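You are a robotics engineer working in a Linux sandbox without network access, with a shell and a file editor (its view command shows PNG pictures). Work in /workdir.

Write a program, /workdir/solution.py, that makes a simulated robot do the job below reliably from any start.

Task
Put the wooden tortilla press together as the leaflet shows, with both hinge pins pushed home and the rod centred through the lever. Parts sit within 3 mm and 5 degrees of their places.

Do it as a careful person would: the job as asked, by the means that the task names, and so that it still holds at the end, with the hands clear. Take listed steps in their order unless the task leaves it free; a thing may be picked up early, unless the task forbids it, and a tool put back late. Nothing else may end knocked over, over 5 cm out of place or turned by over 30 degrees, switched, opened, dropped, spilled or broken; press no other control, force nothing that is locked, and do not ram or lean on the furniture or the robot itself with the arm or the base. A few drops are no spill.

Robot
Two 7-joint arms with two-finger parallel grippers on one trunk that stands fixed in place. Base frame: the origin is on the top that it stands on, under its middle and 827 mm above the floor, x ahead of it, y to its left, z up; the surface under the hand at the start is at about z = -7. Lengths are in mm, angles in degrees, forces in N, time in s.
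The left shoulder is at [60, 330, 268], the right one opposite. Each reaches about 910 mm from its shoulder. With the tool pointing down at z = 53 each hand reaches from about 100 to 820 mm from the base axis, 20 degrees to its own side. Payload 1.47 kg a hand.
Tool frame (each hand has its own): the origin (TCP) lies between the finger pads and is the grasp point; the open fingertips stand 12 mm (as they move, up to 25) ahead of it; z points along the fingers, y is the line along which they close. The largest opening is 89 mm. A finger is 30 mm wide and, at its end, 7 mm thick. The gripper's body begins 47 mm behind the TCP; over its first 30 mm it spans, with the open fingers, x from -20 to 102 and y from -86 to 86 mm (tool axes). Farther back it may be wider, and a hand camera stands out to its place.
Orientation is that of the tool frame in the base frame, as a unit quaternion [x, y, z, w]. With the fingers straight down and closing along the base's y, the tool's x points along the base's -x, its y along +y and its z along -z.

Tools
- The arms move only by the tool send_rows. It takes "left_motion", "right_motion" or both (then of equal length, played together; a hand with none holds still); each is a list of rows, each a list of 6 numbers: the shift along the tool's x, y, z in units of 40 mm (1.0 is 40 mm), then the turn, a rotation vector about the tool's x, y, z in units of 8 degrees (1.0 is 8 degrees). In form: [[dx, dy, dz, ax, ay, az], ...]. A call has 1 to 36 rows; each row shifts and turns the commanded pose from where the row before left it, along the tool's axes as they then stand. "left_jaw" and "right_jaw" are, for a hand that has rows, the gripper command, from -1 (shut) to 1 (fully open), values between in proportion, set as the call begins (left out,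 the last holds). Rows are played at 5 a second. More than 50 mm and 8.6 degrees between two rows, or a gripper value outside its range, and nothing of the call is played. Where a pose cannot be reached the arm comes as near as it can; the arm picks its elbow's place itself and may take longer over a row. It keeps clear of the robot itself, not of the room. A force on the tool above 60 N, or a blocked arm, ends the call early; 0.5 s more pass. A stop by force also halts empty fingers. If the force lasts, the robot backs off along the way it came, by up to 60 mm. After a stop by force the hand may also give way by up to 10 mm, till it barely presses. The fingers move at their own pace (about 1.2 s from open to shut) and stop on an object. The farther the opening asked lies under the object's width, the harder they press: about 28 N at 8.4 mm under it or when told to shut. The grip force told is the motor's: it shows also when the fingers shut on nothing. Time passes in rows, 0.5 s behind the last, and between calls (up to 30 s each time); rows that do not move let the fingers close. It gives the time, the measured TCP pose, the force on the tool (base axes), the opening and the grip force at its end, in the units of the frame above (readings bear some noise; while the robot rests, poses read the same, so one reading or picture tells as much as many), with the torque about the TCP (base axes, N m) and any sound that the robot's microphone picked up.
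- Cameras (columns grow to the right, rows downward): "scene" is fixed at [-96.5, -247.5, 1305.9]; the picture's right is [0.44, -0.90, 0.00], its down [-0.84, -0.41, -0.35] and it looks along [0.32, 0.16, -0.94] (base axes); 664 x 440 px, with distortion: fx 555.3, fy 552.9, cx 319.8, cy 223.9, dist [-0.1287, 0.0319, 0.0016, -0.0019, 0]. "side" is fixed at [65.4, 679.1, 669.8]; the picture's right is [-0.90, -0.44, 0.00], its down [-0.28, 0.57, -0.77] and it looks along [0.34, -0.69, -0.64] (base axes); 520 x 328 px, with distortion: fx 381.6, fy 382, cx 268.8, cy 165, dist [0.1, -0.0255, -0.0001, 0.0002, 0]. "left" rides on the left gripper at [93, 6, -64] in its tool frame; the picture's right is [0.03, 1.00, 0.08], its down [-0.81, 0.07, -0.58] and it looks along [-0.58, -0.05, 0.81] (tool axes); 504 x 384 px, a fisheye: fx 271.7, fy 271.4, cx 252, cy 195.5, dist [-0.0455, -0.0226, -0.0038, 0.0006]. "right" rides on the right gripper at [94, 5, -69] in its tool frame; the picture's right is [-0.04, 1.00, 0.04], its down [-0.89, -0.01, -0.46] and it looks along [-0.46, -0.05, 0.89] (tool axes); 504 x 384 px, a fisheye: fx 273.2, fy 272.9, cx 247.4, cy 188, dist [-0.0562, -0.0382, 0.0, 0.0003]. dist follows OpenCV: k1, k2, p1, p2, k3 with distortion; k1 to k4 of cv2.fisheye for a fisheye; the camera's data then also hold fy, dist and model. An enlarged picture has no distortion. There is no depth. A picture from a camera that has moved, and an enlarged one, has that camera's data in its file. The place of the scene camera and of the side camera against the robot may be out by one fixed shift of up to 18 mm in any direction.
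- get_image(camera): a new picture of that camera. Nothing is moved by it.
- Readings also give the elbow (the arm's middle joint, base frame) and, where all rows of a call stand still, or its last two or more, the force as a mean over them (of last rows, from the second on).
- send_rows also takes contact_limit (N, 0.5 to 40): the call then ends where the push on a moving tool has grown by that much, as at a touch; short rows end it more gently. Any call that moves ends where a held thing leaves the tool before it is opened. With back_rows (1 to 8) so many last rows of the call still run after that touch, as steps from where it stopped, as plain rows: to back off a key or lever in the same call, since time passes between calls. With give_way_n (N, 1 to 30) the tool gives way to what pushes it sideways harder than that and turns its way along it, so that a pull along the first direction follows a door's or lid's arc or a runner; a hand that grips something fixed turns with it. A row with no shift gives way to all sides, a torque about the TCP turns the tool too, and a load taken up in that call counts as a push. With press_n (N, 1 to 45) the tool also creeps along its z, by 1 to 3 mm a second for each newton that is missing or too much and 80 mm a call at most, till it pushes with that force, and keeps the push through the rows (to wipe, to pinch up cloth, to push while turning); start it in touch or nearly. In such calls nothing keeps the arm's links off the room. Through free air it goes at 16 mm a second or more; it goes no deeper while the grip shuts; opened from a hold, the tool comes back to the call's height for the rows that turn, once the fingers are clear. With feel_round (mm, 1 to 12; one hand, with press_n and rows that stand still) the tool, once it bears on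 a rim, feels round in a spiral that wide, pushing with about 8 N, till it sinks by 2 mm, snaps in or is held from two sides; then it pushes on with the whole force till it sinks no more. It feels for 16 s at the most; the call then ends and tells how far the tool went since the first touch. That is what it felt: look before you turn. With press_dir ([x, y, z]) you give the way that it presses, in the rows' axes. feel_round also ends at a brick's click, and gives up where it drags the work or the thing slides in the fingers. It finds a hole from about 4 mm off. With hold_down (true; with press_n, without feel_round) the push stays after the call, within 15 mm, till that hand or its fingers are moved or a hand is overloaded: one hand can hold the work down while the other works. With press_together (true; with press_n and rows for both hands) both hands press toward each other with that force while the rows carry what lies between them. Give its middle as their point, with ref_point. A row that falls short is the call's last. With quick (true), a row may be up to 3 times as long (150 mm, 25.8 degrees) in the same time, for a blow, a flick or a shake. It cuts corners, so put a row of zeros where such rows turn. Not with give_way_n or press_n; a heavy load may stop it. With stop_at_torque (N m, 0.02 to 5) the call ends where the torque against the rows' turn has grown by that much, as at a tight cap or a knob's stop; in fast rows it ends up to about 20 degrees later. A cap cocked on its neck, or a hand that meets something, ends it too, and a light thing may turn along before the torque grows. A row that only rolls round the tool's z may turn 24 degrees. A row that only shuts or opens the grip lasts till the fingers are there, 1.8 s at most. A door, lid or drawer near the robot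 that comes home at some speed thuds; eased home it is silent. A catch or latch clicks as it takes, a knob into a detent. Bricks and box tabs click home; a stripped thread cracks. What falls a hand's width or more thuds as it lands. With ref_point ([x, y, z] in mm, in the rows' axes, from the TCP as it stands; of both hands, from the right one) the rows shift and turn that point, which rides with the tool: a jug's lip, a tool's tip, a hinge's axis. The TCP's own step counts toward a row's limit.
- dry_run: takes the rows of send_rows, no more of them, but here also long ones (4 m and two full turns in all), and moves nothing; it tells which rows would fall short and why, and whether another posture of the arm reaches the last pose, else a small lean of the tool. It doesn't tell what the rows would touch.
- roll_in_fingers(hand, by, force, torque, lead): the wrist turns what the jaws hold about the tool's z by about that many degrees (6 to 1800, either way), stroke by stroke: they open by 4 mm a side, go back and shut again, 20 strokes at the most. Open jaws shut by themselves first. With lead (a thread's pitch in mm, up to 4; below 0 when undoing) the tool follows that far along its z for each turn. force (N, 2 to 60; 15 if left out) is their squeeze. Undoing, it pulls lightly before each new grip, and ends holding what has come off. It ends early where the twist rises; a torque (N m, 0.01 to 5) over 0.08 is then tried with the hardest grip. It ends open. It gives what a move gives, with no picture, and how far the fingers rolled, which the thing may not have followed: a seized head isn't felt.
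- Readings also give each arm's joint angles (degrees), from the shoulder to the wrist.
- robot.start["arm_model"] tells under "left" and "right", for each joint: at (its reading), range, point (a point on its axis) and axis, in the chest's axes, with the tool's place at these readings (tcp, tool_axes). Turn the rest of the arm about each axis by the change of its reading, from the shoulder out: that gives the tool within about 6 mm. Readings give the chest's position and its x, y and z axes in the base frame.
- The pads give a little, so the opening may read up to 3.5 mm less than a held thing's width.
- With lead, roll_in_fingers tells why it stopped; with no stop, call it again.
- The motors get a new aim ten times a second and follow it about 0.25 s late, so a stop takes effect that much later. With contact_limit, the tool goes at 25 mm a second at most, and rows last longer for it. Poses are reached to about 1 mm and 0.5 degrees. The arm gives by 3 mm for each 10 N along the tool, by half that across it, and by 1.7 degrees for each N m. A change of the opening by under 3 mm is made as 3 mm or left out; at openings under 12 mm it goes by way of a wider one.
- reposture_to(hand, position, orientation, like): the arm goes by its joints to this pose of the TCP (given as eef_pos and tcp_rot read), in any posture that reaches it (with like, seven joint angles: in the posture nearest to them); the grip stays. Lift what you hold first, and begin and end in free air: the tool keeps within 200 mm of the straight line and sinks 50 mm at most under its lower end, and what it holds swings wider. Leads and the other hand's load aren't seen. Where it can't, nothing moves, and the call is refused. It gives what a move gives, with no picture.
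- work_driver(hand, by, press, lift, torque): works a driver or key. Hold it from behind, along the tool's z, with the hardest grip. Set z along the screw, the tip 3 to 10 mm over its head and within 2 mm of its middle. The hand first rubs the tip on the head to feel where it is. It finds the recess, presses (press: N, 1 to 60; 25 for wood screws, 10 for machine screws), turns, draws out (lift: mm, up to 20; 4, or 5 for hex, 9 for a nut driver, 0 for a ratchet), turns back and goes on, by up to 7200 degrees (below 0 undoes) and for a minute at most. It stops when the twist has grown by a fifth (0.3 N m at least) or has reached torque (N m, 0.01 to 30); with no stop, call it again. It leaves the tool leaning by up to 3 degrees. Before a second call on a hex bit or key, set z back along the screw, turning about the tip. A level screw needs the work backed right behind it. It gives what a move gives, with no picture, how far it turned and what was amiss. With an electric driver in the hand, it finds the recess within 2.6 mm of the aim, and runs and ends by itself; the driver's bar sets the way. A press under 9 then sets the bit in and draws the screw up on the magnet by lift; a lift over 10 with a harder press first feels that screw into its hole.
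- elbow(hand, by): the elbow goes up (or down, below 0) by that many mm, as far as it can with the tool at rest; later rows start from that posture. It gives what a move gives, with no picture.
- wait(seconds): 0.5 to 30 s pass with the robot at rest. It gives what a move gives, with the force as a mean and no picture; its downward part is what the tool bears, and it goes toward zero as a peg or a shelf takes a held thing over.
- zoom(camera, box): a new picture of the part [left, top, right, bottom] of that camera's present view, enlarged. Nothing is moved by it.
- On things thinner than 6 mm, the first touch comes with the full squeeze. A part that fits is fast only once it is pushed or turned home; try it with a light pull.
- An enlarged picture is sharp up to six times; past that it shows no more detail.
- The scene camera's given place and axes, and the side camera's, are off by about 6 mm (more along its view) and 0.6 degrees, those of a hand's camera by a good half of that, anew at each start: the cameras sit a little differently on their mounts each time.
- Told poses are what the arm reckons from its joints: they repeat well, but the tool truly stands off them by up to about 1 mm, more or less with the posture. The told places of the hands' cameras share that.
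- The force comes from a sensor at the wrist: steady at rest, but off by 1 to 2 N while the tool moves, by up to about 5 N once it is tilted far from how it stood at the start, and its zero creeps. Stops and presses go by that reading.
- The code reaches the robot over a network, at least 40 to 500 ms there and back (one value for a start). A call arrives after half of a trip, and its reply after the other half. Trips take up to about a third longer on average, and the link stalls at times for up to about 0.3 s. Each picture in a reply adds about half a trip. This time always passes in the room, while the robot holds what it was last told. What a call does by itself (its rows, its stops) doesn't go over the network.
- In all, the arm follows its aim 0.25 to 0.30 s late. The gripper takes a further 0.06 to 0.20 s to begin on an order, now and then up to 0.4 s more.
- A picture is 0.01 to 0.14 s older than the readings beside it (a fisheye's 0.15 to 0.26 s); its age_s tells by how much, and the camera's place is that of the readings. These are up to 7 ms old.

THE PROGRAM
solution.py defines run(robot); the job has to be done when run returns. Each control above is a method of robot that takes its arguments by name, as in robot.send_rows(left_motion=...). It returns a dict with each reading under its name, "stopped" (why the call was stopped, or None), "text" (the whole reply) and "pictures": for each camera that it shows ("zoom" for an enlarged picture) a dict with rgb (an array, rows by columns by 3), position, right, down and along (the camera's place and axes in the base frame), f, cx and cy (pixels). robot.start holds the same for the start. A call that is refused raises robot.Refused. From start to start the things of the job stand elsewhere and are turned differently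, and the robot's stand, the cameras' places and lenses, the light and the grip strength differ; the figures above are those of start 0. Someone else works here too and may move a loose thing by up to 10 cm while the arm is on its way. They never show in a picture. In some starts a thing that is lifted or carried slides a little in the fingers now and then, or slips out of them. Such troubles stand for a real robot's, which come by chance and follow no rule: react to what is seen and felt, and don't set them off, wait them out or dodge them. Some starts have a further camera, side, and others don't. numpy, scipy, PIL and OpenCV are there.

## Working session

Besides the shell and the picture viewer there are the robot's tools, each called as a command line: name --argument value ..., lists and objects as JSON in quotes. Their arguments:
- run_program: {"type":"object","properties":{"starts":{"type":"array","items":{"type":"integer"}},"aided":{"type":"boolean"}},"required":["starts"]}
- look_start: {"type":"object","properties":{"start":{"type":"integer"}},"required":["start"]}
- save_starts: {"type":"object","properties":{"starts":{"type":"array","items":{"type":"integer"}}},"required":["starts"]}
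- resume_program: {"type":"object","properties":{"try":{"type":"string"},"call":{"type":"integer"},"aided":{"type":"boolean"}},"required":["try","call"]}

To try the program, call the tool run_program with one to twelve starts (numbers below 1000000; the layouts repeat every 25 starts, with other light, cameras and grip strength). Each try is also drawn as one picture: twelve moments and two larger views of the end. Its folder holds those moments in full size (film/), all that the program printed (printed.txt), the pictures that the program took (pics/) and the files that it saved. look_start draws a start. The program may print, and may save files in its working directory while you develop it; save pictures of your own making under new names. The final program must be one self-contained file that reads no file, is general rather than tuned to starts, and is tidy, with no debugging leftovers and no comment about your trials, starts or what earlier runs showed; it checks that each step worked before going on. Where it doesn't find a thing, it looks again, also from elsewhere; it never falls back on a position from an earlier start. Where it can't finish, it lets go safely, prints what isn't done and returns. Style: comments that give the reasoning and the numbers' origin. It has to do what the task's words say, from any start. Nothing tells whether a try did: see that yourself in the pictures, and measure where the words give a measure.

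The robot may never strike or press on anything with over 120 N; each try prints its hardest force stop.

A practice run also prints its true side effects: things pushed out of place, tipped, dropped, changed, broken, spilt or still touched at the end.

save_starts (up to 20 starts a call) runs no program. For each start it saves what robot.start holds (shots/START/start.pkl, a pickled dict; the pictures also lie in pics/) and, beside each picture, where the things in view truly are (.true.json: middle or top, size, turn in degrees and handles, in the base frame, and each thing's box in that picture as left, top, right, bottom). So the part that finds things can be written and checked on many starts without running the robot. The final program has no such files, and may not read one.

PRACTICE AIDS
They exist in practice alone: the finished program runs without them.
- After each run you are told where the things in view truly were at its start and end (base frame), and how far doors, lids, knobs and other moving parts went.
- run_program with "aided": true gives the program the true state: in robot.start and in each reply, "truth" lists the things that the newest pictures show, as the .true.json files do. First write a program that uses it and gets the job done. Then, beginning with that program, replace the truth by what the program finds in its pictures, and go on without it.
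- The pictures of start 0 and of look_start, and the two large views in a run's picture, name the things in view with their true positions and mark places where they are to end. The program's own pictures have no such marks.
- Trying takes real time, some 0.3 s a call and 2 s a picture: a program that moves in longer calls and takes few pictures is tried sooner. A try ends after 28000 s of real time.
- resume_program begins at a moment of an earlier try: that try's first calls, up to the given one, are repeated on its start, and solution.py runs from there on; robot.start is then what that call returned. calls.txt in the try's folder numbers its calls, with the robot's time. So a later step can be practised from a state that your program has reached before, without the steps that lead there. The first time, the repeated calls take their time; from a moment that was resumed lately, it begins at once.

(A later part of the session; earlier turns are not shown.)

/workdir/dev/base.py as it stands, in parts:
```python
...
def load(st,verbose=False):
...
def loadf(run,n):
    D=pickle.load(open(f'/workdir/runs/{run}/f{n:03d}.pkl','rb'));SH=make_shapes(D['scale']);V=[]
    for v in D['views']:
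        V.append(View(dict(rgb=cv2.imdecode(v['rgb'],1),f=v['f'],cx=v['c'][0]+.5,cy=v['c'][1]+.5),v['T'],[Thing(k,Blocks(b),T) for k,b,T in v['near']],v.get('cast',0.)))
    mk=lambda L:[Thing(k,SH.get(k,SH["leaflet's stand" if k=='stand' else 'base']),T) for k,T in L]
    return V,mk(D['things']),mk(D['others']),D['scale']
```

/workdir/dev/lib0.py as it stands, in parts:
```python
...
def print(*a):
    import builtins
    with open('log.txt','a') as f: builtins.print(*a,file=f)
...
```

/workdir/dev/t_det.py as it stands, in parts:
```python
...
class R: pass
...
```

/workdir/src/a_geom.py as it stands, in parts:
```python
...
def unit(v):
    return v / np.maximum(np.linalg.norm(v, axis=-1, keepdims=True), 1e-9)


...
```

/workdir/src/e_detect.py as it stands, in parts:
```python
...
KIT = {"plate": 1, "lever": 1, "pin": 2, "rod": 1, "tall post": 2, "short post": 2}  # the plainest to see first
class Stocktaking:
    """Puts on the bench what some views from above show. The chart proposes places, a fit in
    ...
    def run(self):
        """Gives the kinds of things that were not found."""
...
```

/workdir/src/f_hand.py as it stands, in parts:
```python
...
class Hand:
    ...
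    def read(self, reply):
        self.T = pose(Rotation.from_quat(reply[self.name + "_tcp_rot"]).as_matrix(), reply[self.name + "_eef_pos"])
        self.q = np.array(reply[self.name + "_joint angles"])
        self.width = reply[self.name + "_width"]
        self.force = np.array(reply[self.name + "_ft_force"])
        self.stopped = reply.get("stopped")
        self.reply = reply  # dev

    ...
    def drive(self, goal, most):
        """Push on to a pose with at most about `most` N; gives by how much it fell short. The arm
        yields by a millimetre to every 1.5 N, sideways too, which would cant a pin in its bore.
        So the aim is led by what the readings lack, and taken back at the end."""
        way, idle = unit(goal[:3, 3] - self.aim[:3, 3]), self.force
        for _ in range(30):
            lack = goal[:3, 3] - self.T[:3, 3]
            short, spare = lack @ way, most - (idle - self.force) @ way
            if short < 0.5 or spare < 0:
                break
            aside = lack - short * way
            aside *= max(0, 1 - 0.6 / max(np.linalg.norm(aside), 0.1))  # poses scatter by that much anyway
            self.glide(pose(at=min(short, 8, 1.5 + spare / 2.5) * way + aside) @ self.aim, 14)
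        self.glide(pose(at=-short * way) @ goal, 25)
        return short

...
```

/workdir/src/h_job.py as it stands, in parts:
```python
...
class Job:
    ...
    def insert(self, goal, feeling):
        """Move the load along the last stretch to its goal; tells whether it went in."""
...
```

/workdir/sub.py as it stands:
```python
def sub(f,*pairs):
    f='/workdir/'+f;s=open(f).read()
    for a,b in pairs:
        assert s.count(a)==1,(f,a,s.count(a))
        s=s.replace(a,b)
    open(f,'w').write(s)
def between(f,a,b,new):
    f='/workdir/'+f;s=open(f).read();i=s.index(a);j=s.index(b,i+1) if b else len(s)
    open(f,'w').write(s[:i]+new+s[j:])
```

```bash
cd /workdir && ls runs/026_start4/film runs/026_start4/pics | head -30; grep -n "lever" runs/026_start4/log.txt | head -20; grep -n "lever" runs/025_start4/log.txt | head; cat src/b_shapes.py
```

```text
runs/026_start4/film:
00_0s.png
01_35s.png
02_59s.png
03_124s.png
04_178s.png
05_246s.png
06_308s.png
07_428s.png
08_613s.png
09_797s.png
10_898s.png
11_1018s.png

runs/026_start4/pics:
000_left.json
000_left.png
000_right.json
000_right.png
000_scene.json
000_scene.png
000_side.json
000_side.png
009_zoom.json
009_zoom.png
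010_zoom.json
010_zoom.png
011_zoom.json
011_zoom.png
014_zoom.json
38: 166   cand lever 1 0.81 0.52 [ 502.15 -293.81   17.8 ]
296: 845   cand lever 1 0.86 0.58 [ 501.9  -294.11   18.07]
434:1277   cand lever 1 0.79 0.47 [ 521.31 -297.23    9.32]
484:1415   cand lever 1 0.78 0.49 [ 521.59 -295.46    8.99]
535:1556   cand lever 1 0.81 0.5 [ 521.44 -296.11    9.63]
586:1705   cand lever 1 0.8 0.49 [ 521.66 -295.82    9.53]
608:1721 DONE ['hinge pins pushed home', 'tall posts in the close-set mortises', 'lever between the tall posts', 'rod centred through the lever']
48: 163   cand lever 1 0.15 -0.08 [527.57 -93.02  12.08]
49: 163   cand lever 1 0.18 0.0 [537.13  18.76  11.97]
50: 163   cand lever 1 0.17 -0.01 [545.12 113.07  12.01]
51: 163   cand lever 1 0.17 -0.01 [549.58 165.07  11.8 ]
52: 163   cand lever 1 0.14 -0.01 [541.14  65.64  11.71]
53: 163   cand lever 1 0.13 -0.02 [539.48  46.41  11.92]
54: 163   cand lever 1 0.13 -0.02 [543.53  95.2   12.06]
55: 163   cand lever 1 0.13 -0.02 [535.25  -3.27  11.95]
56: 163   cand lever 1 0.13 -0.03 [551.11 182.13  11.49]
57: 163   cand lever 1 0.13 -0.03 [551.11 182.1   11.51]


# ---------------------------------------------------------------------------
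# Shapes
# ---------------------------------------------------------------------------

def box(x, y, z):
    """Low and high corner; each extent is (low, high), or one number for +- that much."""
    return np.array([(-e, e) if np.isscalar(e) else sorted(e) for e in (x, y, z)], float).T


def dots(start, end, spacing=1.2):
    """Points along a line, short of its ends, with the line's direction."""
    start, end = np.array(start, float), np.array(end, float)
    count = max(2, int(np.linalg.norm(end - start) / spacing) - 1)
    points = np.linspace(start, end, count + 2)[1:-1]
    return np.c_[points, np.tile(unit(end - start), (count, 1))]


def dabs(scale, stripes):
    """Rows of point and paint along stripes of (paint, start, end)."""
    return np.array([(*p, paint) for paint, *ends in stripes for p in np.linspace(*ends, 12) * scale]).reshape(-1, 4)


def box_distance(points, boxes):
    """Signed distance of each point to the nearest of some boxes."""
    out = np.abs(points[..., None, :] - boxes.mean(1)) - (boxes[:, 1] - boxes[:, 0]) / 2
    return (np.linalg.norm(np.maximum(out, 0), axis=-1) + np.minimum(out.max(-1), 0)).min(-1)


def behind(points, eye, boxes):
    """Which points some boxes hide from the eye."""
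    way = eye - points
    way = np.where(np.abs(way) < 1e-9, 1e-9, way)
    t = (boxes[None] - points[:, None, None]) / way[:, None, None]
    enter, leave = t.min(2).max(2), t.max(2).min(2)
    return ((enter < leave) & (leave > 0) & (enter < 1)).any(1)


def placed(T, boxes):
    """Boxes at a pose as solids: for each its middle and its three half edges."""
    half = (boxes[:, 1] - boxes[:, 0]) / 2
    return np.concatenate([carry(T, boxes.mean(1))[:, None], half[:, :, None] * T[:3, :3].T], 1)


def extent(solids, way=Z):
    """The least and the most that solids reach along a direction."""
    along = solids @ way
    half = np.abs(along[:, 1:]).sum(1)
    return (along[:, 0] - half).min(), (along[:, 0] + half).max()


def clearance(A, B, enough=30.0):
    """The gap between two sets of solids by the separating-axis test, below 0 in overlap."""
    apart = np.abs(A[:, None, 0] - B[:, 0]) - np.abs(A[:, None, 1:]).sum(2) - np.abs(B[:, 1:]).sum(1)
    i, j = np.nonzero(apart.max(2) < enough)
    if not len(i):
        return enough
    edges = np.concatenate([A[i, 1:], B[j, 1:]], 1)
    crossed = np.cross(edges[:, :3, None], edges[:, None, 3:]).reshape(-1, 9, 3)
    axes = unit(np.concatenate([edges, crossed], 1) + 1e-6)
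    gaps = np.abs(axes @ (A[i, 0] - B[j, 0])[..., None])[..., 0] - np.abs(axes @ edges.transpose(0, 2, 1)).sum(2)
    return min(enough, gaps.max(1).min())


class Joinery:
    """A shape made of boxes. `bores` run along x: (half length, y, z, radius). `mortises`
    are flat boxes that mark rectangular openings in a top face."""

    ROUNDING = 1.0  # radius of the wood's edges

    def __init__(self, scale, boxes, bores=(), mortises=(), stripes=()):
        self.boxes, self.paint = np.array(boxes) * scale, dabs(scale, stripes)
        creases = np.vstack([self._creases(b) for b in self.boxes])
        found = [creases[:, :6]]
        for low, high in np.array(mortises).reshape(-1, 2, 3) * scale:
            corners = [low, (high[0], *low[1:]), high, (low[0], *high[1:])]
            found += [dots(corners[i - 1], corners[i], 0.6) for i in range(4)]
        phi = np.radians(np.arange(0, 360, 10))
        for half, y, z, radius in np.array(bores).reshape(-1, 4) * scale:
            for x in (-half, half):
                found.append(np.c_[0 * phi + x, y + radius * np.cos(phi), z + radius * np.sin(phi),
                                   0 * phi, -np.sin(phi), np.cos(phi)])
        self.lines = np.vstack(found)
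        self.bulges = np.pad(creases[:, 6:], ((0, len(self.lines) - len(creases)), (0, 0)))
        self.cores = self.boxes + (0.29 * self.ROUNDING + 0.02) * np.array([[1], [-1]])

    def _creases(self, corners):
        """A box's edges, less the stretches where it merges with another: round a real
        crease one or three of the four quadrants are wood. The crown of a rounded edge lies
        0.29 radii inside both faces; the last columns lead from its centre to that crown."""
        found = []
        for axis, first, second in itertools.product(range(3), (0, 1), (0, 1)):
            u, v = (axis + 1) % 3, (axis + 2) % 3
            ends, outward = corners.copy(), np.zeros(3)
            ends[:, u], ends[:, v] = corners[first, u], corners[second, v]
            outward[[u, v]] = 2 * first - 1, 2 * second - 1
            line = dots(*ends)
            filled = sum(box_distance(line[:, :3] + a * np.eye(3)[u] + b * np.eye(3)[v], self.boxes) < 0
                         for a in (-0.1, 0.1) for b in (-0.1, 0.1))
            outward = np.outer(filled == 1, self.ROUNDING * outward)
            found.append(np.c_[line[:, :3] - 0.29 * outward, line[:, 3:], 0.71 * outward][filled % 2 == 1])
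        return np.vstack(found)

    def outline(self, eye):
        """Rows of point and direction for the edges seen from the eye. Against the
        background a rounded edge shows where the sight line grazes it."""
        seen = ~behind(self.lines[:, :3], eye, self.cores)
        lines, bulges = self.lines[seen], self.bulges[seen]
        normals = unit(np.cross(eye - lines[:, :3], lines[:, 3:]))
        out = (normals * bulges).sum(1, keepdims=True)
        lines[:, :3] += (np.abs(out) > 0.6 * self.ROUNDING) * (np.sign(out) * self.ROUNDING * normals - bulges)
        return lines


class Turned:
    """A shape turned about x, from its profile of (x, radius)."""

    def __init__(self, scale, profile, boxes, stripes):
        self.profile = np.array(profile, float) * scale
        self.boxes, self.paint = np.array(boxes) * scale, dabs(scale, stripes)

    def outline(self, eye):
        """The silhouette: where each cone of the profile turns away from the eye, and the
        arcs of the rims that join those lines."""
        away, bearing = np.hypot(eye[1], eye[2]), np.arctan2(eye[2], eye[1])
        steps = np.diff(self.profile, axis=0)
        x, radius = self.profile[:-1].T
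        facing = (radius + steps[:, 1] / np.maximum(steps[:, 0], 1e-6) * (eye[0] - x)) / away
        limb = np.arccos(np.clip(facing, -1, 1))
        found = [np.empty((0, 6))]
        for i, side in itertools.product(range(len(steps)), (-1, 1)):
            phi = bearing + side * limb[i]
            if abs(facing[i]) < 1:
                found.append(dots(*[(a, r * np.cos(phi), r * np.sin(phi))
                                    for a, r in self.profile[i:i + 2]], 0.7))
            if i:
                count = int(abs(limb[i] - limb[i - 1]) * radius[i] / 0.5)
                arc = bearing + side * np.linspace(limb[i - 1], limb[i], count + 2)[1:-1]
                found.append(np.c_[0 * arc + x[i], radius[i] * np.cos(arc), radius[i] * np.sin(arc),
                                   0 * arc, -np.sin(arc), np.cos(arc)])
        lines = np.vstack(found)
        ray = lines[:, None, :3] + unit(eye - lines[:, :3])[:, None] * np.arange(1, 60, 2.0)[:, None]
        skin = np.interp(ray[..., 0], *self.profile.T, left=0, right=0)
        return lines[(np.hypot(ray[..., 1], ray[..., 2]) > skin - 0.2).all(1)]


class Blocks:
    """A shape that is only ever in the way."""

    def __init__(self, boxes):
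        self.boxes = np.array(boxes)


class Lines:
    """Edges that are always in sight."""

    paint = dabs(1, ())

    def __init__(self, segments):
        self.lines = np.vstack([dots(a, b, 0.5) for a, b in segments])

    def outline(self, eye):
        return self.lines


class Thing:
    """A shape at a pose."""

    def __init__(self, kind, shape, T):
        self.kind, self.shape, self.T = kind, shape, T

    def at(self, T):
        return Thing(self.kind, self.shape, T)

    def solids(self):
        return placed(self.T, self.shape.boxes)

    def hides(self, points, eye):
        back = inv(self.T)
        return behind(carry(back, points), carry(back, eye), self.shape.boxes + [[0.3], [-0.3]])


class Group:
    """Several things as one shape, in the frame of the first."""

    paint = dabs(1, ())

    def __init__(self, things):
        self.things = [t.at(inv(things[0].T) @ t.T) for t in things]

    def outline(self, eye):
        found = []
        for thing in self.things:
            lines = thing.shape.outline(carry(inv(thing.T), eye))
            lines = np.c_[carry(thing.T, lines[:, :3]), lines[:, 3:] @ thing.T[:3, :3].T]
            found.append(lines[~hidden(lines[:, :3], eye, [t for t in self.things if t is not thing])])
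        return np.vstack(found)


def hidden(points, eye, things):
    """Which points some things hide. The sight lines begin 2 mm toward the eye, or a
    thing's own support would hide its foot."""
    lifted = points + 2 * unit(eye - points)
    found = np.zeros(len(points), bool)
    for thing in things:
        found |= thing.hides(lifted, eye)
    return found


RED, GREY = 0, 1
ROUND, FLAT = ("pin", "rod"), ("plate", "lever")
CRADLES = np.array([280, -130, 14])  # the middle of the rod in its cradles, on the board


@functools.cache
def make_shapes(s):
    """The press's parts, measured in enlarged pictures. A kit's sizes all go with one
    factor s (1 for a 270 mm base). In the finished press all parts have the base's axes:
    x across, y toward the hinge, z up. Each origin is the middle of the part's extent."""
    return {
        "base": Joinery(s, [box(90, 135, 15)], mortises=[
            box((side * a, side * b), y, (15, 15)) for side in (-1, 1)
            for a, b, y in ((59.6, 76.4, (100.1, 120.9)), (16.3, 29.2, (-124.5, -99.4)))]),
        "short post": Joinery(s, [box(12, 17, (-6, 24)), box(8, 10, (-22, -6)), box(6, 8, (-24, -22))],
                              [(12, 0, 7.3, 4.6)]),
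        "tall post": Joinery(s, [box(10, 17, (-28, 46)), box(6, 12, (-44, -28)), box(4, 10, (-46, -44))],
                             [(10, 0, 29.4, 4.6)]),
        "plate": Joinery(s, [box(80, (-104.5, 65), (-23, 1)), box(55, (65, 104.5), (-23, 1)),
                             box(60, (-34.5, -6.5), (1, 23))], [(55, 89.6, -9.7, 4.6)]),
        "lever": Joinery(s, [box(11.5, (-123.5, 49), 11), box(10.7, (49, 122.7), 10.2)],
                         [(11.5, -110, 0, 4.5)], stripes=[(RED, (0, 53, 10), (0, 119, 10))]),
        "pin": Turned(s, [(-32.8, 0), (-32.8, 5.9), (-31.9, 8), (-29.8, 8.85), (-15.6, 8.85), (-15.6, 3.92),
                          (29.8, 3.92), (32.8, 1.8), (32.8, 0)],
                      [box((-32.8, -15.6), 9, 9), box((-15.6, 32.8), 4, 4)],
                      [(RED, (-31.8, 0, 0), (-16.6, 0, 0)), (GREY, (-10, 0, 0), (29, 0, 0))]),
        "rod": Turned(s, [(-47, 0), (-47, 1.8), (-44, 3.92), (44, 3.92), (47, 1.8), (47, 0)],
                      [box(47, 4, 4)], [(GREY, (-44, 0, 0), (44, 0, 0))]),
        # The board's top is its z = 0; on it are fixed four sockets and four cradles.
        "board": Joinery(s, [box(390, 165, (-10, 0))] + [
            box(wide, deep, (0, high)) + (x, y, 0) for xs, y, wide, deep, high in (
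                ((240, 325), 115, 15.5, 17.5, 15), ((240, 325), 25, 13.5, 19.5, 15),
                ((250, 310), -130, 4, 11, 15), ((270,), -60, 4, 11, 10), ((-240,), 135, 4, 11, 10))
            for x in xs]),
        # An A3 sheet: x along its foot, y up its face.
        "leaflet": Joinery(1, [box(210, (0, 297), (-2, 0))], stripes=[
            (GREY, (side * 205, 5, 0), end) for side in (-1, 1) for end in ((0, 5, 0), (side * 205, 80, 0))]),
        "leaflet's stand": Blocks([box(210, (0, 297), (-130, 0))]),
    }


def upright(kind, T):
    """A pose, for a round part rolled about its axis so that its z points upward."""
    return T @ turn(X, np.degrees(np.arctan2(-T[2, 1], T[2, 2]))) if kind in ROUND else T


def resting_poses(kind, shape, every=False):
    """How a part can lie on the plane z = 0, up to a turn about z. Poses that only differ
    by the part's symmetry are left out unless `every` is set."""
    if kind == "pin":  # on its head's rim and its tip
        return [shift(z=0.8 * shape.profile[:, 1].max()) @ turn(Y, 6.2)]
    turns = [pose()]
    if "post" in kind:
        turns += [turn(X, 180)] + [turn(axis, by) for axis in (X, Y) for by in (90, -90)[:1 + every]]
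    return [raised(T, -extent(placed(T, shape.boxes))[0]) for T in turns]


def fingertip(width):
    """How far the fingertips stand ahead of the TCP: they swing on 52 mm links that are
    upright at an opening of 20 mm."""
    return 25.3 - 52 + np.sqrt(52 ** 2 - (width / 2 - 10) ** 2)


def finger_boxes(width):
    """Pads, their backing, and the links up to the gripper's body, in the tool frame."""
    w, tip = width / 2, fingertip(width)
    return np.array([b for side in (-1, 1) for b in (
        box(15.3, (side * w, side * (w + 7.5)), (tip - 39, tip)),
        box(8, (side * w, side * (w + 15)), (tip - 45, tip - 9)),
        box(14, (side * w, side * (w + 17)), (tip - 75, tip - 39)),
        box(8, (side * w, side * (w + 28)), (tip - 80, tip - 46)),
        box(8, (side * w, side * min(w + 51, 87)), (tip - 90, tip - 56)))])


def gripper_in_sight(T, width):
    """What a hand's camera can see of its own gripper."""
    return Thing("gripper", Blocks([*(finger_boxes(width) + [[-0.7], [0.7]]), box((-20, 32), 51, (-90, -46))]), T)


def open_finger_outline(width):
    """The open fingers' silhouette as a hand camera sees it (tool frame), fitted once
    together with views of the base from many sides."""
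    def at(x, y, z, side):
        return x, side * (width / 2 + y), z
    return Lines([(at(*a, side), at(*b, side)) for side in (-1, 1) for a, b in (
        ((15, 7.77, 8.5), (15, 7.77, 1.5)), ((6.88, 14.82, -1.5), (6.88, 14.82, -17.5)),
        ((10, 0.86, 12.18), (-10, 0.86, 12.18)), ((-16.36, 0.86, 7.5), (-16.36, 0.86, -12.5)),
        ((14.18, 2.4, 11.66), (14.18, 7.2, 11.66)))])
```

```bash
cd /workdir && for d in runs/010_start*; do echo $d $(stat -c %y $d/pics/000_left.png | cut -c12-19) $(stat -c %y $d/data.pkl | cut -c12-19); done; df -h /workdir | tail -1; du -sh runs; cat src/e_detect.py
```

```text
runs/010_start0 00:00:00 09:44:28
runs/010_start1 00:00:00 09:43:34
runs/010_start10 00:00:00 09:42:22
runs/010_start11 00:00:00 09:41:51
runs/010_start2 00:00:00 09:42:10
runs/010_start3 00:00:00 09:41:39
runs/010_start4 00:00:00 09:42:41
runs/010_start5 00:00:00 09:41:43
runs/010_start6 00:00:00 09:42:24
runs/010_start7 00:00:00 09:42:50
runs/010_start8 00:00:00 09:42:06
runs/010_start9 00:00:00 09:44:17
/dev/vda        252G  3.9G   78G   5% /
2.4G	runs


# ---------------------------------------------------------------------------
# Finding things on the table
# ---------------------------------------------------------------------------

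class Chart:
    """Views from above, merged into one map for each height: only what really is at that
    height coincides in all of them. A map's layers are edges of eight directions, red and steel."""

    CELL = 2.0
    CORNER, CELLS = np.array([40.0, -520.0]), np.array([380, 520])  # all that the hands can reach

    def __init__(self, views):
        self.maps = {}
        self.sheets = [self._sheet(view) for view in views]

    def _sheet(self, view):
        """A view's layers on the plane z = 0, and a last one that tells where it sees anything."""
        eye, ray = view.T[:3, 3], view.T[:3, :3] @ np.r_[(len(view.image) / 2 - view.centre) / view.f, 1]
        corner = (eye - ray * eye[2] / ray[2])[:2] - 330
        grid = np.dstack([*(np.mgrid[:660, :660] + corner[:, None, None]), np.zeros((660, 660))])
        image = view.sample(view.pixels(grid))
        steepness = []
        for blur in (2.4, 0.8):
            dx, dy = np.gradient(cv2.GaussianBlur(image, None, blur), axis=(0, 1))
            steepness.append(np.sqrt((dx ** 2 + dy ** 2).sum(2)))
        sharp = np.maximum(steepness[1] - steepness[0], 0) ** 2
        doubled = np.arctan2(*(cv2.GaussianBlur(a.sum(2), None, 1.2) for a in (-2 * dx * dy, dy ** 2 - dx ** 2)))
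        layers = [sharp / (sharp + 0.02 ** 2) * np.maximum(np.cos(doubled - k * np.pi / 4), 0) ** 2 for k in range(8)]
        layers = [cv2.dilate(layer, np.ones((3, 3))) for layer in layers] + list(np.moveaxis(paints(image), 2, 0))
        layers = np.dstack([cv2.GaussianBlur(a, None, 1.0) - cv2.blur(a, (41, 41)) for a in layers])[::2, ::2]
        seen = view.shows(grid[3::6, 3::6].reshape(-1, 3)).reshape(110, 110).astype(np.float32)
        seen = cv2.resize(cv2.erode(seen, np.ones((3, 3))), (330, 330))[..., None]
        return eye, corner, (100 * np.dstack([layers * seen, seen])).astype(np.int16)

    def map(self, z):
        """The layers at a height, in percent."""
        z = 4 * round(z / 4)
        if z not in self.maps:
            total = 0
            for eye, corner, sheet in self.sheets:
                spread = eye[2] / (eye[2] - z)
                x, y = (eye[:2] + (self.CORNER - eye[:2]) * spread - corner) / self.CELL
                total += cv2.warpAffine(sheet, np.array([[spread, 0, y], [0, spread, x]]), self.CELLS[::-1],
                                        flags=cv2.INTER_LINEAR | cv2.WARP_INVERSE_MAP)
            # Where few views agree that counts for less.
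            self.maps[z] = np.moveaxis(total[..., :-1] / (total[..., -1:] / np.float32(100) + 0.7), 2, 0).astype(np.int8, "C")
        return self.maps[z]

    def places(self, shape, rest, count):
        """The likeliest (merit, pose) of a shape, turned about z and shifted from its pose `rest`."""
        lines = shape.outline(carry(inv(rest), rest[:3, 3] + 400 * Z))
        lines = lines[carry(rest, lines[:, :3])[:, 2] < 160]  # higher up the views hardly overlap
        lines = lines[np.linspace(0, len(lines) - 1, int(np.clip(len(lines) / 8, 40, 120))).astype(int)]
        ways = lines[:, 3:] @ rest[:3, :3].T
        points, bearings = carry(rest, lines[:, :3]), np.degrees(np.arctan2(ways[:, 1], ways[:, 0]))
        spots, paint = carry(rest, shape.paint[:, :3]), 8 + shape.paint[:, 3].astype(int)
        points = np.r_[points, spots]
        maps = [self.map(z) for z in points[:, 2]]
        best, yaws = np.zeros(self.CELLS, np.int16), np.zeros(self.CELLS)
        radius = max(np.linalg.norm(points[:, :2], axis=1).max(), 25)
        for yaw in np.arange(0, 360, np.degrees(4 / radius)):  # steps of 4 mm at the rim
            cells = np.round(carry(turn(Z, yaw), points)[:, :2] / self.CELL).astype(int)
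            (x0, y0), (x1, y1) = (-cells.min(0)).clip(0), self.CELLS - cells.max(0).clip(0)
            if x0 < x1 and y0 < y1:
                total = np.zeros((x1 - x0, y1 - y0), np.int16)
                for layers, (x, y), k in zip(maps, cells, np.r_[np.round((bearings + yaw) / 22.5).astype(int) % 8, paint]):
                    total += layers[k, x0 + x:x1 + x, y0 + y:y1 + y]
                better = total > best[x0:x1, y0:y1]
                best[x0:x1, y0:y1][better], yaws[x0:x1, y0:y1][better] = total[better], yaw
        peaks = np.argwhere((best == cv2.dilate(best, np.ones((7, 7)))) & (best > 0))
        peaks = peaks[np.argsort(-best[tuple(peaks.T)])[:count]]
        return [(best[x, y] / len(points), shift(*(self.CORNER + self.CELL * np.array([x, y]))) @ turn(Z, yaws[x, y]) @ rest)
                for x, y in peaks]


KIT = {"plate": 1, "lever": 1, "pin": 2, "rod": 1, "tall post": 2, "short post": 2}  # the plainest to see first


class Stocktaking:
    """Puts on the bench what some views from above show. The chart proposes places, a fit in
    the views themselves decides, and what has been found rules out its room for the rest."""

    SEEN = 0.3  # from so far off, things score less than FOUND

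    def __init__(self, bench, overviews):
        self.bench, self.overviews, self.views = bench, overviews, sum(overviews, [])
        self.chart = Chart(self.views)

    def reconcile(self, shape, T, size=0.0):
        """The arms disagree by up to 2 mm, which a fit in the views of both takes for 3 mm of height.
        So fit a shape in each overview alone, and shift the views till it is in one place in all."""
        fits = [(fit(shape, T, views, freedom(T, pose(), (2, 2, 3), (0, 0, 0.4), size), tolerance=0.7), views)
                for views in self.overviews]
        note("  reconcile", *[(round(f.score, 2), round(f.size, 4), f.T[:3, 3]) for f, _ in fits])  # dev
        fits = [(found, views) for found, views in fits if found.score > FOUND]
        if not fits:
            return T, 1.0
        T = T @ nudge(np.mean([offset(T, found.T) for found, _ in fits], 0))
        for found, views in fits:
            for view in views:
                change = pose(at=(T - found.T)[:3, 3])
                view.T, view.near = change @ view.T, [thing.at(change @ thing.T) for thing in view.near]
        self.chart = Chart(self.views)
        return T, np.mean([found.size for found, _ in fits])

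    def fitted(self, shape, T, kind, size=0.0):
        points = carry(T, shape.outline(carry(inv(T), T[:3, 3] + 400 * Z))[::9, :3])
        shares = np.array([view.shows(points).mean() for view in self.views])
        views = [self.views[i] for i in np.argsort(-shares)[:None if kind == "board" else 8] if shares[i]]
        spin = 170 / np.ptp(points, axis=0).max()
        flat = freedom(T, pose(), (2.5, 2.5, 0.7 + 1.5 * size), (0, 0, max(spin, 0.5)), size)
        others = self.bench.things(self.bench.press if kind == "base" else ())
        if kind == "leaflet":
            return fit(shape, T, views, freedom(T, T, (8, 2, 2), (2, 1, 1)), others, tolerance=1.2)
        if kind in ROUND:  # which may lie across an edge
            return fit_firmly(shape, T, views, flat, freedom(T, pose(), 3, 1.5 * spin), others, tolerance=0.9, most=120)
        return fit(shape, T, views, flat, others, tolerance=0.9, most=120 if "post" in kind else 260)

    def likeliest(self, shape, rests, count):
        places = [place for rest in rests for place in self.chart.places(shape, rest, count)]
        return [T for _, T in sorted(places, key=lambda place: -place[0])]

    def sized(self, kind, guesses, doubt):
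        """The best fit from some guesses of pose and of the kit's size, and the size by that fit."""
        found, s = max(((self.fitted(make_shapes(s)[kind], T, kind, doubt), s) for T, s in guesses),
                       key=lambda pair: pair[0].score)
        note("  sized", kind, round(found.score, 2), s * found.size, found.T[:3, 3])  # dev
        return found, round(s * found.size, 4)

    def size_up(self):
        """The base tells the table's height, which is within 1 cm of z = -7, and the kit's size;
        the board, being three times as long, then tells that size better."""
        bench = self.bench
        guesses = sorted(((*place, s) for s in np.arange(0.9, 1.09, 0.03) for z in (10, 18, 26)
                          for place in self.chart.places(make_shapes(s)["base"], shift(z=z), 1)), key=lambda g: -g[0])
        base, s = self.sized("base", [(T, s) for _, T, s in guesses[:3]], 1.5)
        base, s = self.sized("base", [(base.T @ turn(Z, flip), s + more) for flip in (0, 180) for more in (-0.01, 0, 0.01)], 0.7)
        if base.score < self.SEEN:
            return False
        place, size = self.reconcile(make_shapes(s)["base"], base.T, 0.5)
        s = round(s * size, 4)
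        board, board_size = self.sized("board", [(T, s + more) for more in (-0.006, 0, 0.006) for T in self.likeliest(
            make_shapes(s + more)["board"], [shift(z=place[2, 3] - 15 * s)], 1)], 0.3)
        s = board_size if board.score > FOUND else s
        bench.scale, bench.shapes, bench.table = s, make_shapes(s), place[2, 3] - 25 * s
        bench.press = [Thing("base", bench.shapes["base"], place)]
        return True

    def find_press(self):
        bench, shape = self.bench, Group(self.bench.press)
        guesses = [bench.base.T] + self.likeliest(shape, [shift(z=bench.base.T[2, 3])], 3)
        found = max((self.fitted(shape, T, "base") for T in guesses), key=lambda f: f.score)
        note("  press", round(found.score, 2), offset(bench.base.T, found.T))  # dev
        if found.score > self.SEEN:
            bench.put_press(self.reconcile(shape, found.T)[0])
        return found.score > self.SEEN

    def can_lie(self, thing):
        """Whether a thing is borne by something and not inside anything; the board's sockets and cradles
        are hollow. The leaflet's margin looks just like the rod, which therefore has to be clear of it."""
        def gap_to(own, kinds, boxes=None):
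            solids = [t.solids()[:boxes] for t in self.bench.things() if t.kind in kinds]
            return clearance(own, np.concatenate(solids)) if solids else np.inf

        whole = thing.solids()
        bottom = extent(whole)[0]
        foot = whole if thing.kind in ROUND else placed(shift(*thing.T[:2, 3], bottom), box(3, 3, (0, 1))[None])
        return min(bottom - self.bench.table, gap_to(foot, ("board", "base", "plate"))) < 4 \
            and min(bottom - self.bench.table, gap_to(whole, ("board",), 1), gap_to(whole, ("base", "stand", *KIT))) > -4 \
            and (thing.kind != "rod" or gap_to(whole, ("stand",)) > 12)

    def guesses(self, kind):
        """Where a thing may be: in one of its seats, or resting on the table or on something flat."""
        bench, shape = self.bench, self.bench.shapes[kind]
        board = bench.table + 10 * bench.scale
        if kind == "board":
            return self.likeliest(shape, [shift(z=board)], 2)
        if kind == "leaflet":  # leaning back, away from the robot
            return [T for T in self.likeliest(shape, [shift(z=bench.table) @ turn(X, 63)], 60) if T[0, 1] > 0.3][:8]
        levels = [bench.table, board] + [t.T[2, 3] + t.shape.boxes[0, 1, 2] for t in bench.things()
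                                         if t.kind in ("base", "plate")]
        rests = [raised(T, z) for T in resting_poses(kind, shape) for z in levels]
        rests += [shift(z=board + CRADLES[2] * bench.scale)] * (kind == "rod")
        rests += [shift(z=board + 2) @ turn(Y, tilt) for tilt in (-7, 17) if kind == "pin"]  # across the board's edge
        lying = (T for T in self.likeliest(shape, rests, 30) if self.can_lie(Thing(kind, shape, T)))
        seats = [bench.base.T @ seat.T for seat in bench.seats() if seat.kind == kind]
        if kind in ROUND:
            seats = [lengthwise(shape, T @ shift(x), self.views, bench.things()) for T in seats for x in (-40, 40)]
        return seats + list(itertools.islice(lying, 30 if "post" in kind else 12))

    def find(self, kind, wanted):
        """Put up to so many things of a kind on the bench; tells whether all were found."""
        bench, shape = self.bench, self.bench.shapes[kind]
        fits = [self.fitted(shape, T, kind) for T in self.guesses(kind)] if wanted else []

        def merit(found):
            refuted = any(t.kind == kind and gap(t.T, found.T)[0] < 5 for t in bench.phantoms)
            # A shadow can look just like the rod, but it does not lie in the cradles.
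            cradled = any(np.linalg.norm(carry(t.T, CRADLES * bench.scale) - found.T[:3, 3]) < 20
                          for t in bench.fixed if (t.kind, kind) == ("board", "rod"))
            if kind == "rod": note("   rod", found.T[:3, 3], round(found.score, 2), round(found.worse_half, 2), np.array([-found.paint / 2]))  # dev
            return found.score + found.worse_half + found.paint / 2 + cradled - 2 * refuted

        for found in sorted(fits, key=merit, reverse=True):
            thing = Thing(kind, shape, upright(kind, found.T))
            possible = kind not in KIT or self.can_lie(thing) or any(bench.engaged(thing, s) for s in bench.seats())
            possible &= not len(shape.paint) or found.paint > 0.3
            new = all(t.kind != kind or gap(t.T, thing.T)[0] > 15 for t in bench.things())
            if possible and new and wanted >= 0 and found.score > 0.25: note("  cand", kind, wanted, round(found.score, 2), round(found.worse_half, 2), found.T[:3, 3]); wanted -= not wanted  # dev
            if wanted > 0 and found.score > self.SEEN and possible and new:
                (bench.loose if kind in KIT else bench.fixed).append(thing)
                bench.fixed += [Thing("stand", bench.shapes["leaflet's stand"], thing.T)] * (kind == "leaflet")
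                wanted -= 1
        return wanted <= 0

    def run(self):
        """Gives the kinds of things that were not found."""
        bench = self.bench
        bench.fixed, bench.loose = [], []
        if not (self.find_press() if bench.press else self.size_up()):
            return ["base"]
        return [kind for kind, count in {"board": 1, "leaflet": 1, **KIT}.items()
                if not self.find(kind, count - sum(t.kind == kind for t in bench.press))]
```

```bash
cd /workdir && cat src/d_vision.py src/a_geom.py
```

```text
# ---------------------------------------------------------------------------
# Fitting shapes to the edges in pictures
# ---------------------------------------------------------------------------

def camera_pose(picture):
    axes = np.stack([picture["right"], picture["down"], picture["along"]], 1)
    return pose(Rotation.from_matrix(axes).as_matrix(), picture["position"])


class View:
    """An enlarged (so undistorted) picture from a hand's camera."""

    # Brightness and two colour differences of the logarithm: shade drops out of the last
    # two, and they count double because the wood's grain is mostly in the first.
    MIX = np.array([[0.3, 0.5, 0.2], [2.0, -2.0, 0.0], [0.0, 1.2, -1.2]], np.float32)

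    def __init__(self, picture, T, near=(), cast=0.0):
        self.T, self.near, self.f = T, list(near), picture["f"]  # near: the gripper and its load
        self.centre = np.array([picture["cx"], picture["cy"]]) - 0.5  # told from the pixel's corner
        self.rgb, self.cast = picture["rgb"], cast  # dev
        self.image = np.log(picture["rgb"].astype(np.float32) + 15) @ self.MIX.T - np.float32(cast)

    def pixels(self, points):
        p = carry(inv(self.T), points)
        return p[..., :2] / np.maximum(p[..., 2:], 1.0) * self.f + self.centre

    def shows(self, points, others=()):
        """Which points are in the frame and hidden neither by the hand nor by a thing."""
        uv = self.pixels(points)
        seen = ((uv > 5) & (uv < np.array(self.image.shape[1::-1]) - 6)).all(1)
        seen[seen] = ~hidden(points[seen], self.T[:3, 3], self.near + list(others))
        return seen

    def sample(self, uv):
        grid = uv.reshape(len(uv), -1, 2).astype(np.float32)
        values = cv2.remap(self.image, grid, None, cv2.INTER_LINEAR, borderMode=cv2.BORDER_REPLICATE)
        return values.reshape(uv.shape[:-1] + (3,))


def paints(colours):
    """How red and how grey (steel, paper) colours are, 0 to 1. The first colour difference exceeds
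    the second by at most 0.9 in wood and at least 1.1 in the red paint; no wood is colourless."""
    red = np.clip(0.5 + (colours[..., 1] - colours[..., 2] - 1.0) / 0.4, 0, 1)
    grey = np.clip(1.5 - (np.abs(colours[..., 1]) / 2 + np.abs(colours[..., 2])) / 0.25, 0, 1)
    return np.stack([red, grey], -1)


class Evidence:
    """For points on a shape's outline, how sharp an edge the pictures show at each
    distance across it."""

    def __init__(self, shape, T, views, reach, others=(), most=260):
        self.bin = min(0.1, reach / 30)
        self.across = np.arange(-round(reach / self.bin), round(reach / self.bin) + 1) * self.bin
        parts = [self._look(shape, T, view, reach, others, most) for view in views]
        parts = [p for p in parts if p] or [(np.empty((0, 3)),) * 2 + (np.empty(0), np.empty((0, len(self.across))))]
        self.points, self.normals, self.pixel, self.edges = (np.concatenate(p) for p in zip(*parts))

    def _look(self, shape, T, view, reach, others, most):
        eye = carry(inv(T), view.T[:3, 3])
        lines = shape.outline(eye)
        lines = lines[view.shows(carry(T, lines[:, :3]), others)]
        normals = np.cross(unit(lines[:, :3] - eye), lines[:, 3:])
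        keep = np.flatnonzero(np.linalg.norm(normals, axis=1) > 0.25)  # not seen end on
        if len(keep) < 6:
            return None
        keep = keep[np.linspace(0, len(keep) - 1, min(most, len(keep))).astype(int)]
        points, normals = lines[keep, :3], unit(normals[keep])
        uv = view.pixels(carry(T, points))
        along = unit(view.pixels(carry(T, points + 0.1 * lines[keep, 3:])) - uv)
        across = along[:, ::-1] * [1, -1]
        per_mm = ((view.pixels(carry(T, points + 0.1 * normals)) - uv) * across).sum(1) / 0.1
        across, pixel = across * np.sign(per_mm)[:, None], 1 / np.abs(per_mm)
        span = int(reach / pixel.min()) + 7
        grid = uv[:, None, None] + np.arange(-span, span + 1)[:, None, None] * across[:, None, None] \
            + np.arange(-3, 4, 1.5)[:, None] * along[:, None, None]
        profile = view.sample(grid).mean(2)
        # Grain and shadows are soft: what is as steep at three times the blur is no edge.
        fine, soft = (np.linalg.norm(gaussian_filter1d(profile, blur, axis=1, order=1, mode="nearest"), axis=2)
                      for blur in (0.9, 2.7))
        before, here, after = fine[:, :-2], fine[:, 1:-1], fine[:, 2:]
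        i, k = np.nonzero((here >= before) & (here > after))
        bend = np.minimum(before[i, k] - 2 * here[i, k] + after[i, k], -1e-9)
        place = (k + 1 - span + 0.5 * (before[i, k] - after[i, k]) / bend) * pixel[i]
        sharp = np.maximum(here[i, k] - soft[i, k + 1], 0) ** 2
        column = np.round((place - self.across[0]) / self.bin).astype(int)
        inside = (column >= 0) & (column < len(self.across))
        edges = np.zeros((len(points), len(self.across)), np.float32)
        edges[i[inside], column[inside]] = (sharp / (sharp + 0.02 ** 2))[inside]  # half at a 10 % step
        return points, normals, pixel, edges

    def slopes(self, about):
        """How far each point moves across its edge per mm, per degree and per % of size."""
        arm = self.points - about
        return np.c_[self.normals, np.radians(np.cross(arm, self.normals)), (arm * self.normals).sum(1) / 100]

    def near(self, tolerance):
        return maximum_filter1d(self.edges, 2 * round(tolerance / self.bin) + 1, axis=1)

    def score(self, tolerance):
        """The share of the outline that lies on edges, less the share that would by chance; and
        the same for its worse half by corners, which is low where only a side or two happen to fit."""
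        if len(self.points) < 15:
            return 0.0, 0.0
        near = self.near(tolerance)
        chance = near[:, np.abs(self.across) > 2 * tolerance].mean()
        on_edge = (near[:, len(self.across) // 2] - chance) / (1 - chance)
        corner = (self.points > self.points.mean(0)) @ (1, 2, 4)
        by_corner = np.bincount(corner, on_edge)[corner] / np.bincount(corner)[corner]
        return float(on_edge.mean()), float(np.sort(by_corner)[:len(corner) // 2].mean())

    def search(self, slopes, random):
        """The step, in units of its spread, that puts most points on edges: a cloud of
        guesses that is drawn together round its best."""
        some = np.linspace(0, len(slopes) - 1, min(450, len(slopes))).astype(int)
        moves = (slopes[some] / self.bin).astype(np.float32)
        size = np.sqrt((slopes ** 2).sum(1).mean())
        guesses = random.normal(size=(4000, slopes.shape[1]))
        guesses[0] = 0
        for scatter in (0.4, 0.25, 0.15, 0.08, 0.04):
            tolerance = max(0.6 * scatter * size, 0.7 * np.median(self.pixel))
            table = gaussian_filter1d(self.near(tolerance)[some], tolerance / self.bin / 2, axis=1)
            table[:, [0, -1]] = table.mean(1, keepdims=True)
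            columns = guesses.astype(np.float32) @ moves.T + len(self.across) / 2
            columns = np.clip(columns, 0, len(self.across) - 1).astype(np.int32)
            merit = table[np.arange(len(some)), columns].mean(1) - 0.002 * (guesses ** 2).sum(1)
            best = guesses[np.argsort(-merit)[:40]]
            guesses = np.repeat(best, 30, 0)
            guesses += scatter * random.normal(size=guesses.shape) * random.random((len(guesses), 1))
        return best[0]

    def settle(self, slopes, step, home, window):
        """Robust least squares from `step` onto the nearest edges, held lightly at `home`."""
        rows = np.arange(len(slopes))
        for narrow in (1.0, 0.7, 0.5, 0.4):
            width = np.maximum(window * narrow, self.pixel)
            off = self.across - (slopes @ step)[:, None]
            column = (self.edges * np.exp(-0.5 * (off / width[:, None]) ** 2)).argmax(1)
            found, sharp = self.across[column], self.edges[rows, column]
            for _ in range(3):
                # Neighbouring points err alike, so each counts as if good to 0.5 mm + 2 pixels.
                weight = sharp / (1 + ((found - slopes @ step) / width) ** 2) ** 2 / (0.5 + 2 * self.pixel) ** 2
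                step = np.linalg.solve((slopes.T * weight) @ slopes + np.eye(len(step)),
                                       (slopes.T * weight) @ found + home)
        return step


def freedom(T, frame, shifts, turns, size=0.0):
    """Spreads (mm along and degrees about the axes of `frame`, % of size) as the columns
    of the steps that a shape at pose T may take."""
    axes = T[:3, :3].T @ frame[:3, :3]
    steps = np.zeros((7, 7))
    steps[:3, :3], steps[3:6, 3:6], steps[6, 6] = axes * shifts, axes * turns, size
    return steps


Fit = namedtuple("Fit", "T score worse_half paint size")
FOUND = 0.4  # from near by, a shape that is there scores 0.5 to 0.9, one that is not under 0.35


def paint_votes(points, paint, views, others):
    """For each point the views' votes on whether it shows its paint (1) or not (-1), and how many were cast."""
    votes, voters = np.zeros(len(points)), 0
    for view in views if len(points) else ():
        seen = view.shows(points, others)
        votes += seen * (2 * paints(view.sample(view.pixels(points)))[np.arange(len(points)), paint] - 1)
        voters += seen.sum()
    return votes, voters


def fit(shape, T, views, spread, others=(), about=(0, 0, 0), tolerance=0.6, search=True, most=260):
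    """Move a shape from pose T, within `spread` about its point `about`, onto the edges in
    the views. Gives its pose, its scores (0 chance, 1 all edges there) and a size factor."""
    random = np.random.default_rng(0)
    gone, about, size = np.zeros(spread.shape[1]), np.array(about, float), 1.0
    for rough in ([True] if search else []) + [False]:
        reach = 5 * tolerance + (3 * np.abs(spread[:3]).max() + 1.5 * np.abs(spread[3:6]).max()) * rough
        seen = Evidence(shape, T, views, reach, others, most)
        if len(seen.points) < 15:
            return Fit(T, 0.0, 0.0, 0.0, 1.0)
        slopes = seen.slopes(about) @ spread
        step = seen.search(slopes, random) if rough else np.r_[np.zeros(len(gone) - 1), gone[-1]]
        step = seen.settle(slopes, step, -np.r_[gone[:-1], 0], 1.6 * tolerance)
        move = spread @ step
        T, size = T @ pose(at=about) @ nudge(move) @ pose(at=-about), 1 + move[6] / 100
        gone = np.r_[gone[:-1] + step[:-1], step[-1]]
    votes, voters = paint_votes(carry(T, shape.paint[:, :3]), shape.paint[:, 3].astype(int), views, others)
    score, worse_half = Evidence(shape, T, views, 6 * tolerance, others, most).score(tolerance)
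    paint = votes.sum() / max(voters, 1)
    return Fit(T, score + 0.15 * paint, worse_half, paint, size)  # shiny steel has soft edges


def fit_firmly(shape, T, views, tight, loose, *args, **options):
    """A fit within a tight spread, unless a loose one is clearly better: given room that it
    doesn't need, a shape may settle on the wrong one of two close edges."""
    first = fit(shape, T, views, tight, *args, **options)
    second = fit(shape, T, views, loose, *args, **options)
    return second if second.score > first.score + 0.07 else first


def lengthwise(shape, T, views, others):
    """A round part's sides fit wherever it is along its axis, so slide its first stripe onto its paint."""
    start, end, paint = shape.paint[0, 0] - 1, shape.paint[11, 0] + 1, int(shape.paint[0, 3])
    slides = np.arange(-50, 50, 0.25)
    votes, _ = paint_votes(carry(T, np.outer(np.arange(start - 50, end + 51, 0.25), X)), paint, views, others)
    merit = np.convolve(votes, np.ones(round((end - start) / 0.25)), "valid")[:len(slides)]
    return T @ shift(slides[np.argmax(gaussian_filter1d(merit, 4) - 0.05 * np.abs(slides))])
import contextlib
import functools
import itertools
from collections import namedtuple

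import cv2
import numpy as np
from numpy.linalg import inv
from scipy.ndimage import gaussian_filter1d, maximum_filter1d
from scipy.optimize import least_squares
from scipy.spatial.transform import Rotation

HANDS = ("left", "right")
X, Y, Z = np.eye(3)


# ---------------------------------------------------------------------------
# Poses: 4x4 matrices, lengths in mm, angles in degrees
# ---------------------------------------------------------------------------

def pose(axes=None, at=(0, 0, 0)):
    T = np.eye(4)
    if axes is not None:
        T[:3, :3] = axes
    T[:3, 3] = at
    return T


def shift(x=0.0, y=0.0, z=0.0):
    return pose(at=(x, y, z))


def turn(axis, degrees):
    return pose(Rotation.from_rotvec(np.asarray(axis) * np.radians(degrees)).as_matrix())


def nudge(step):
    """The pose of a shift (3 numbers) with a rotation vector in degrees (3 more)."""
    return pose(Rotation.from_rotvec(np.radians(step[3:6])).as_matrix(), step[:3])


def carry(T, points):
    return np.asarray(points, float) @ T[:3, :3].T + T[:3, 3]


def unit(v):
    return v / np.maximum(np.linalg.norm(v, axis=-1, keepdims=True), 1e-9)


def offset(A, B):
    """The nudge that takes pose A to pose B, in A's axes."""
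    D = inv(A) @ B
    return np.r_[D[:3, 3], np.degrees(Rotation.from_matrix(D[:3, :3]).as_rotvec())]


def gap(A, B):
    """Distance and angle between two poses."""
    d = offset(A, B)
    return np.linalg.norm(d[:3]), np.linalg.norm(d[3:])


def raised(T, by):
    return shift(z=by) @ T


def angle(a, b):
    return np.degrees(np.arccos(np.clip(unit(a) @ unit(b), -1, 1)))


def ball(points, margin=0.0):
    """Middle and radius of a ball round some points."""
    middle = (points.min(0) + points.max(0)) / 2
    return middle, np.linalg.norm(points - middle, axis=1).max() + margin


def lean(T):
    """How far a tool pose points away from straight down."""
    return angle(T[:3, 2], -Z)


DOWN = turn(Y, 180)  # the tool's axes with the fingers straight down
```

```bash
cd /workdir && cp -r src /tmp/src_026 && cat > /tmp/e.py <<'EOF'
import sys; sys.path.insert(0,'/workdir')
from sub import *
sub('src/d_vision.py',
('''        self.rgb, self.cast = picture["rgb"], cast  # dev
        self.image = np.log(picture["rgb"].astype(np.float32) + 15) @ self.MIX.T - np.float32(cast)
''','''        self.rgb, self.cast = np.ascontiguousarray(picture["rgb"], np.uint8), np.float32(cast)
'''),
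('''[0.0, 1.2, -1.2]], np.float32)
''','''[0.0, 1.2, -1.2]], np.float32)
    LOG = np.log(np.arange(256, dtype=np.float32) + 15)  # the 15 damps the noise in the dark
'''),
('np.array(self.image.shape[1::-1])','np.array(self.rgb.shape[1::-1])'),
('''        values = cv2.remap(self.image, grid, None, cv2.INTER_LINEAR, borderMode=cv2.BORDER_REPLICATE)
        return values.reshape(uv.shape[:-1] + (3,))''',
'''        rgb = cv2.remap(self.rgb, grid, None, cv2.INTER_LINEAR, borderMode=cv2.BORDER_REPLICATE)
        return cv2.transform(cv2.LUT(rgb, self.LOG), self.MIX).reshape(uv.shape[:-1] + (3,)) - self.cast'''))
sub('src/e_detect.py',('len(view.image)','len(view.rgb)'))
sub('src/f_hand.py',
('''        So the aim is led by what the readings lack, and taken back at the end."""''',
'''        So the aim is led by what the readings lack, and taken back at the end. It also gives
        way to a push from the side, which would wedge the pin."""'''),
('''            lack = goal[:3, 3] - self.T[:3, 3]
            short, spare = lack @ way, most - (idle - self.force) @ way
''','''            lack, felt = goal[:3, 3] - self.T[:3, 3], self.force - idle
            short, spare = lack @ way, most + felt @ way
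'''),
('''            aside *= max(0, 1 - 0.6 / max(np.linalg.norm(aside), 0.1))  # poses scatter by that much anyway
''','''            aside = unit(aside) * np.clip(np.linalg.norm(aside) - 0.6, 0, 0.7)  # poses scatter by 0.6 mm anyway
            aside += (felt - (felt @ way) * way) / 4
'''))
EOF
python /tmp/e.py && grep -n "\.image" src/*.py; cat > /tmp/m.py <<'EOF'
exec(open('/workdir/dev/t_det.py').read().split("if __name__")[0])
import resource
V=loadf('026_start0',1)[0]
print(resource.getrusage(0).ru_maxrss/1024)
r=R();r.start=pickle.load(open(f'/workdir/shots/0/start.pkl','rb'));j=Job(r)
t=time.time();S=Stocktaking(j.bench,[V[:9],V[9:18]]);print(resource.getrusage(0).ru_maxrss/1024,time.time()-t);print(S.run(),len(S.chart.maps))
print(resource.getrusage(0).ru_maxrss/1024,time.time()-t)
print(' '.join(f'{a[1][:5]}{a[2]}:{a[3]}/{a[4]}' for a in L if 'cand' in a[0] and a[1] in KIT))
EOF
python /tmp/m.py; grep cand runs/026_start0/log.txt | awk '{printf "%s %s %s %s %s; ", $3,$4,$5,$6,$7}'
```

```text
117.47265625
246.15625 1.8730075359344482
[] 37
315.2109375 43.57176327705383
plate1:0.72/0.63 lever1:0.96/0.73 pin2:0.94/0.67 pin1:0.9/0.53 rod1:0.59/0.23 rod0:0.57/-0.04 tall 2:0.84/0.78 tall 1:0.84/0.76 tall 0:0.35/0.17 short2:0.86/0.8 short1:0.81/0.71 short0:0.45/0.29
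board 1 0.77 0.66 [352.09; board 0 0.4 0.29 [347.91; leaflet 1 1.03 0.85 [592.77; leaflet 0 0.5 0.06 [599.67; plate 1 0.72 0.63 [288.97; lever 1 0.97 0.73 [; pin 2 0.94 0.67 [; pin 1 0.9 0.53 [373.08; rod 1 0.6 0.24 [; rod 0 0.57 -0.04 [; tall post 2 0.84 0.78; tall post 1 0.85 0.77; tall post 0 0.34 0.16; short post 2 0.86 0.8; short post 1 0.81 0.72; short post 0 0.45 0.28; 
```

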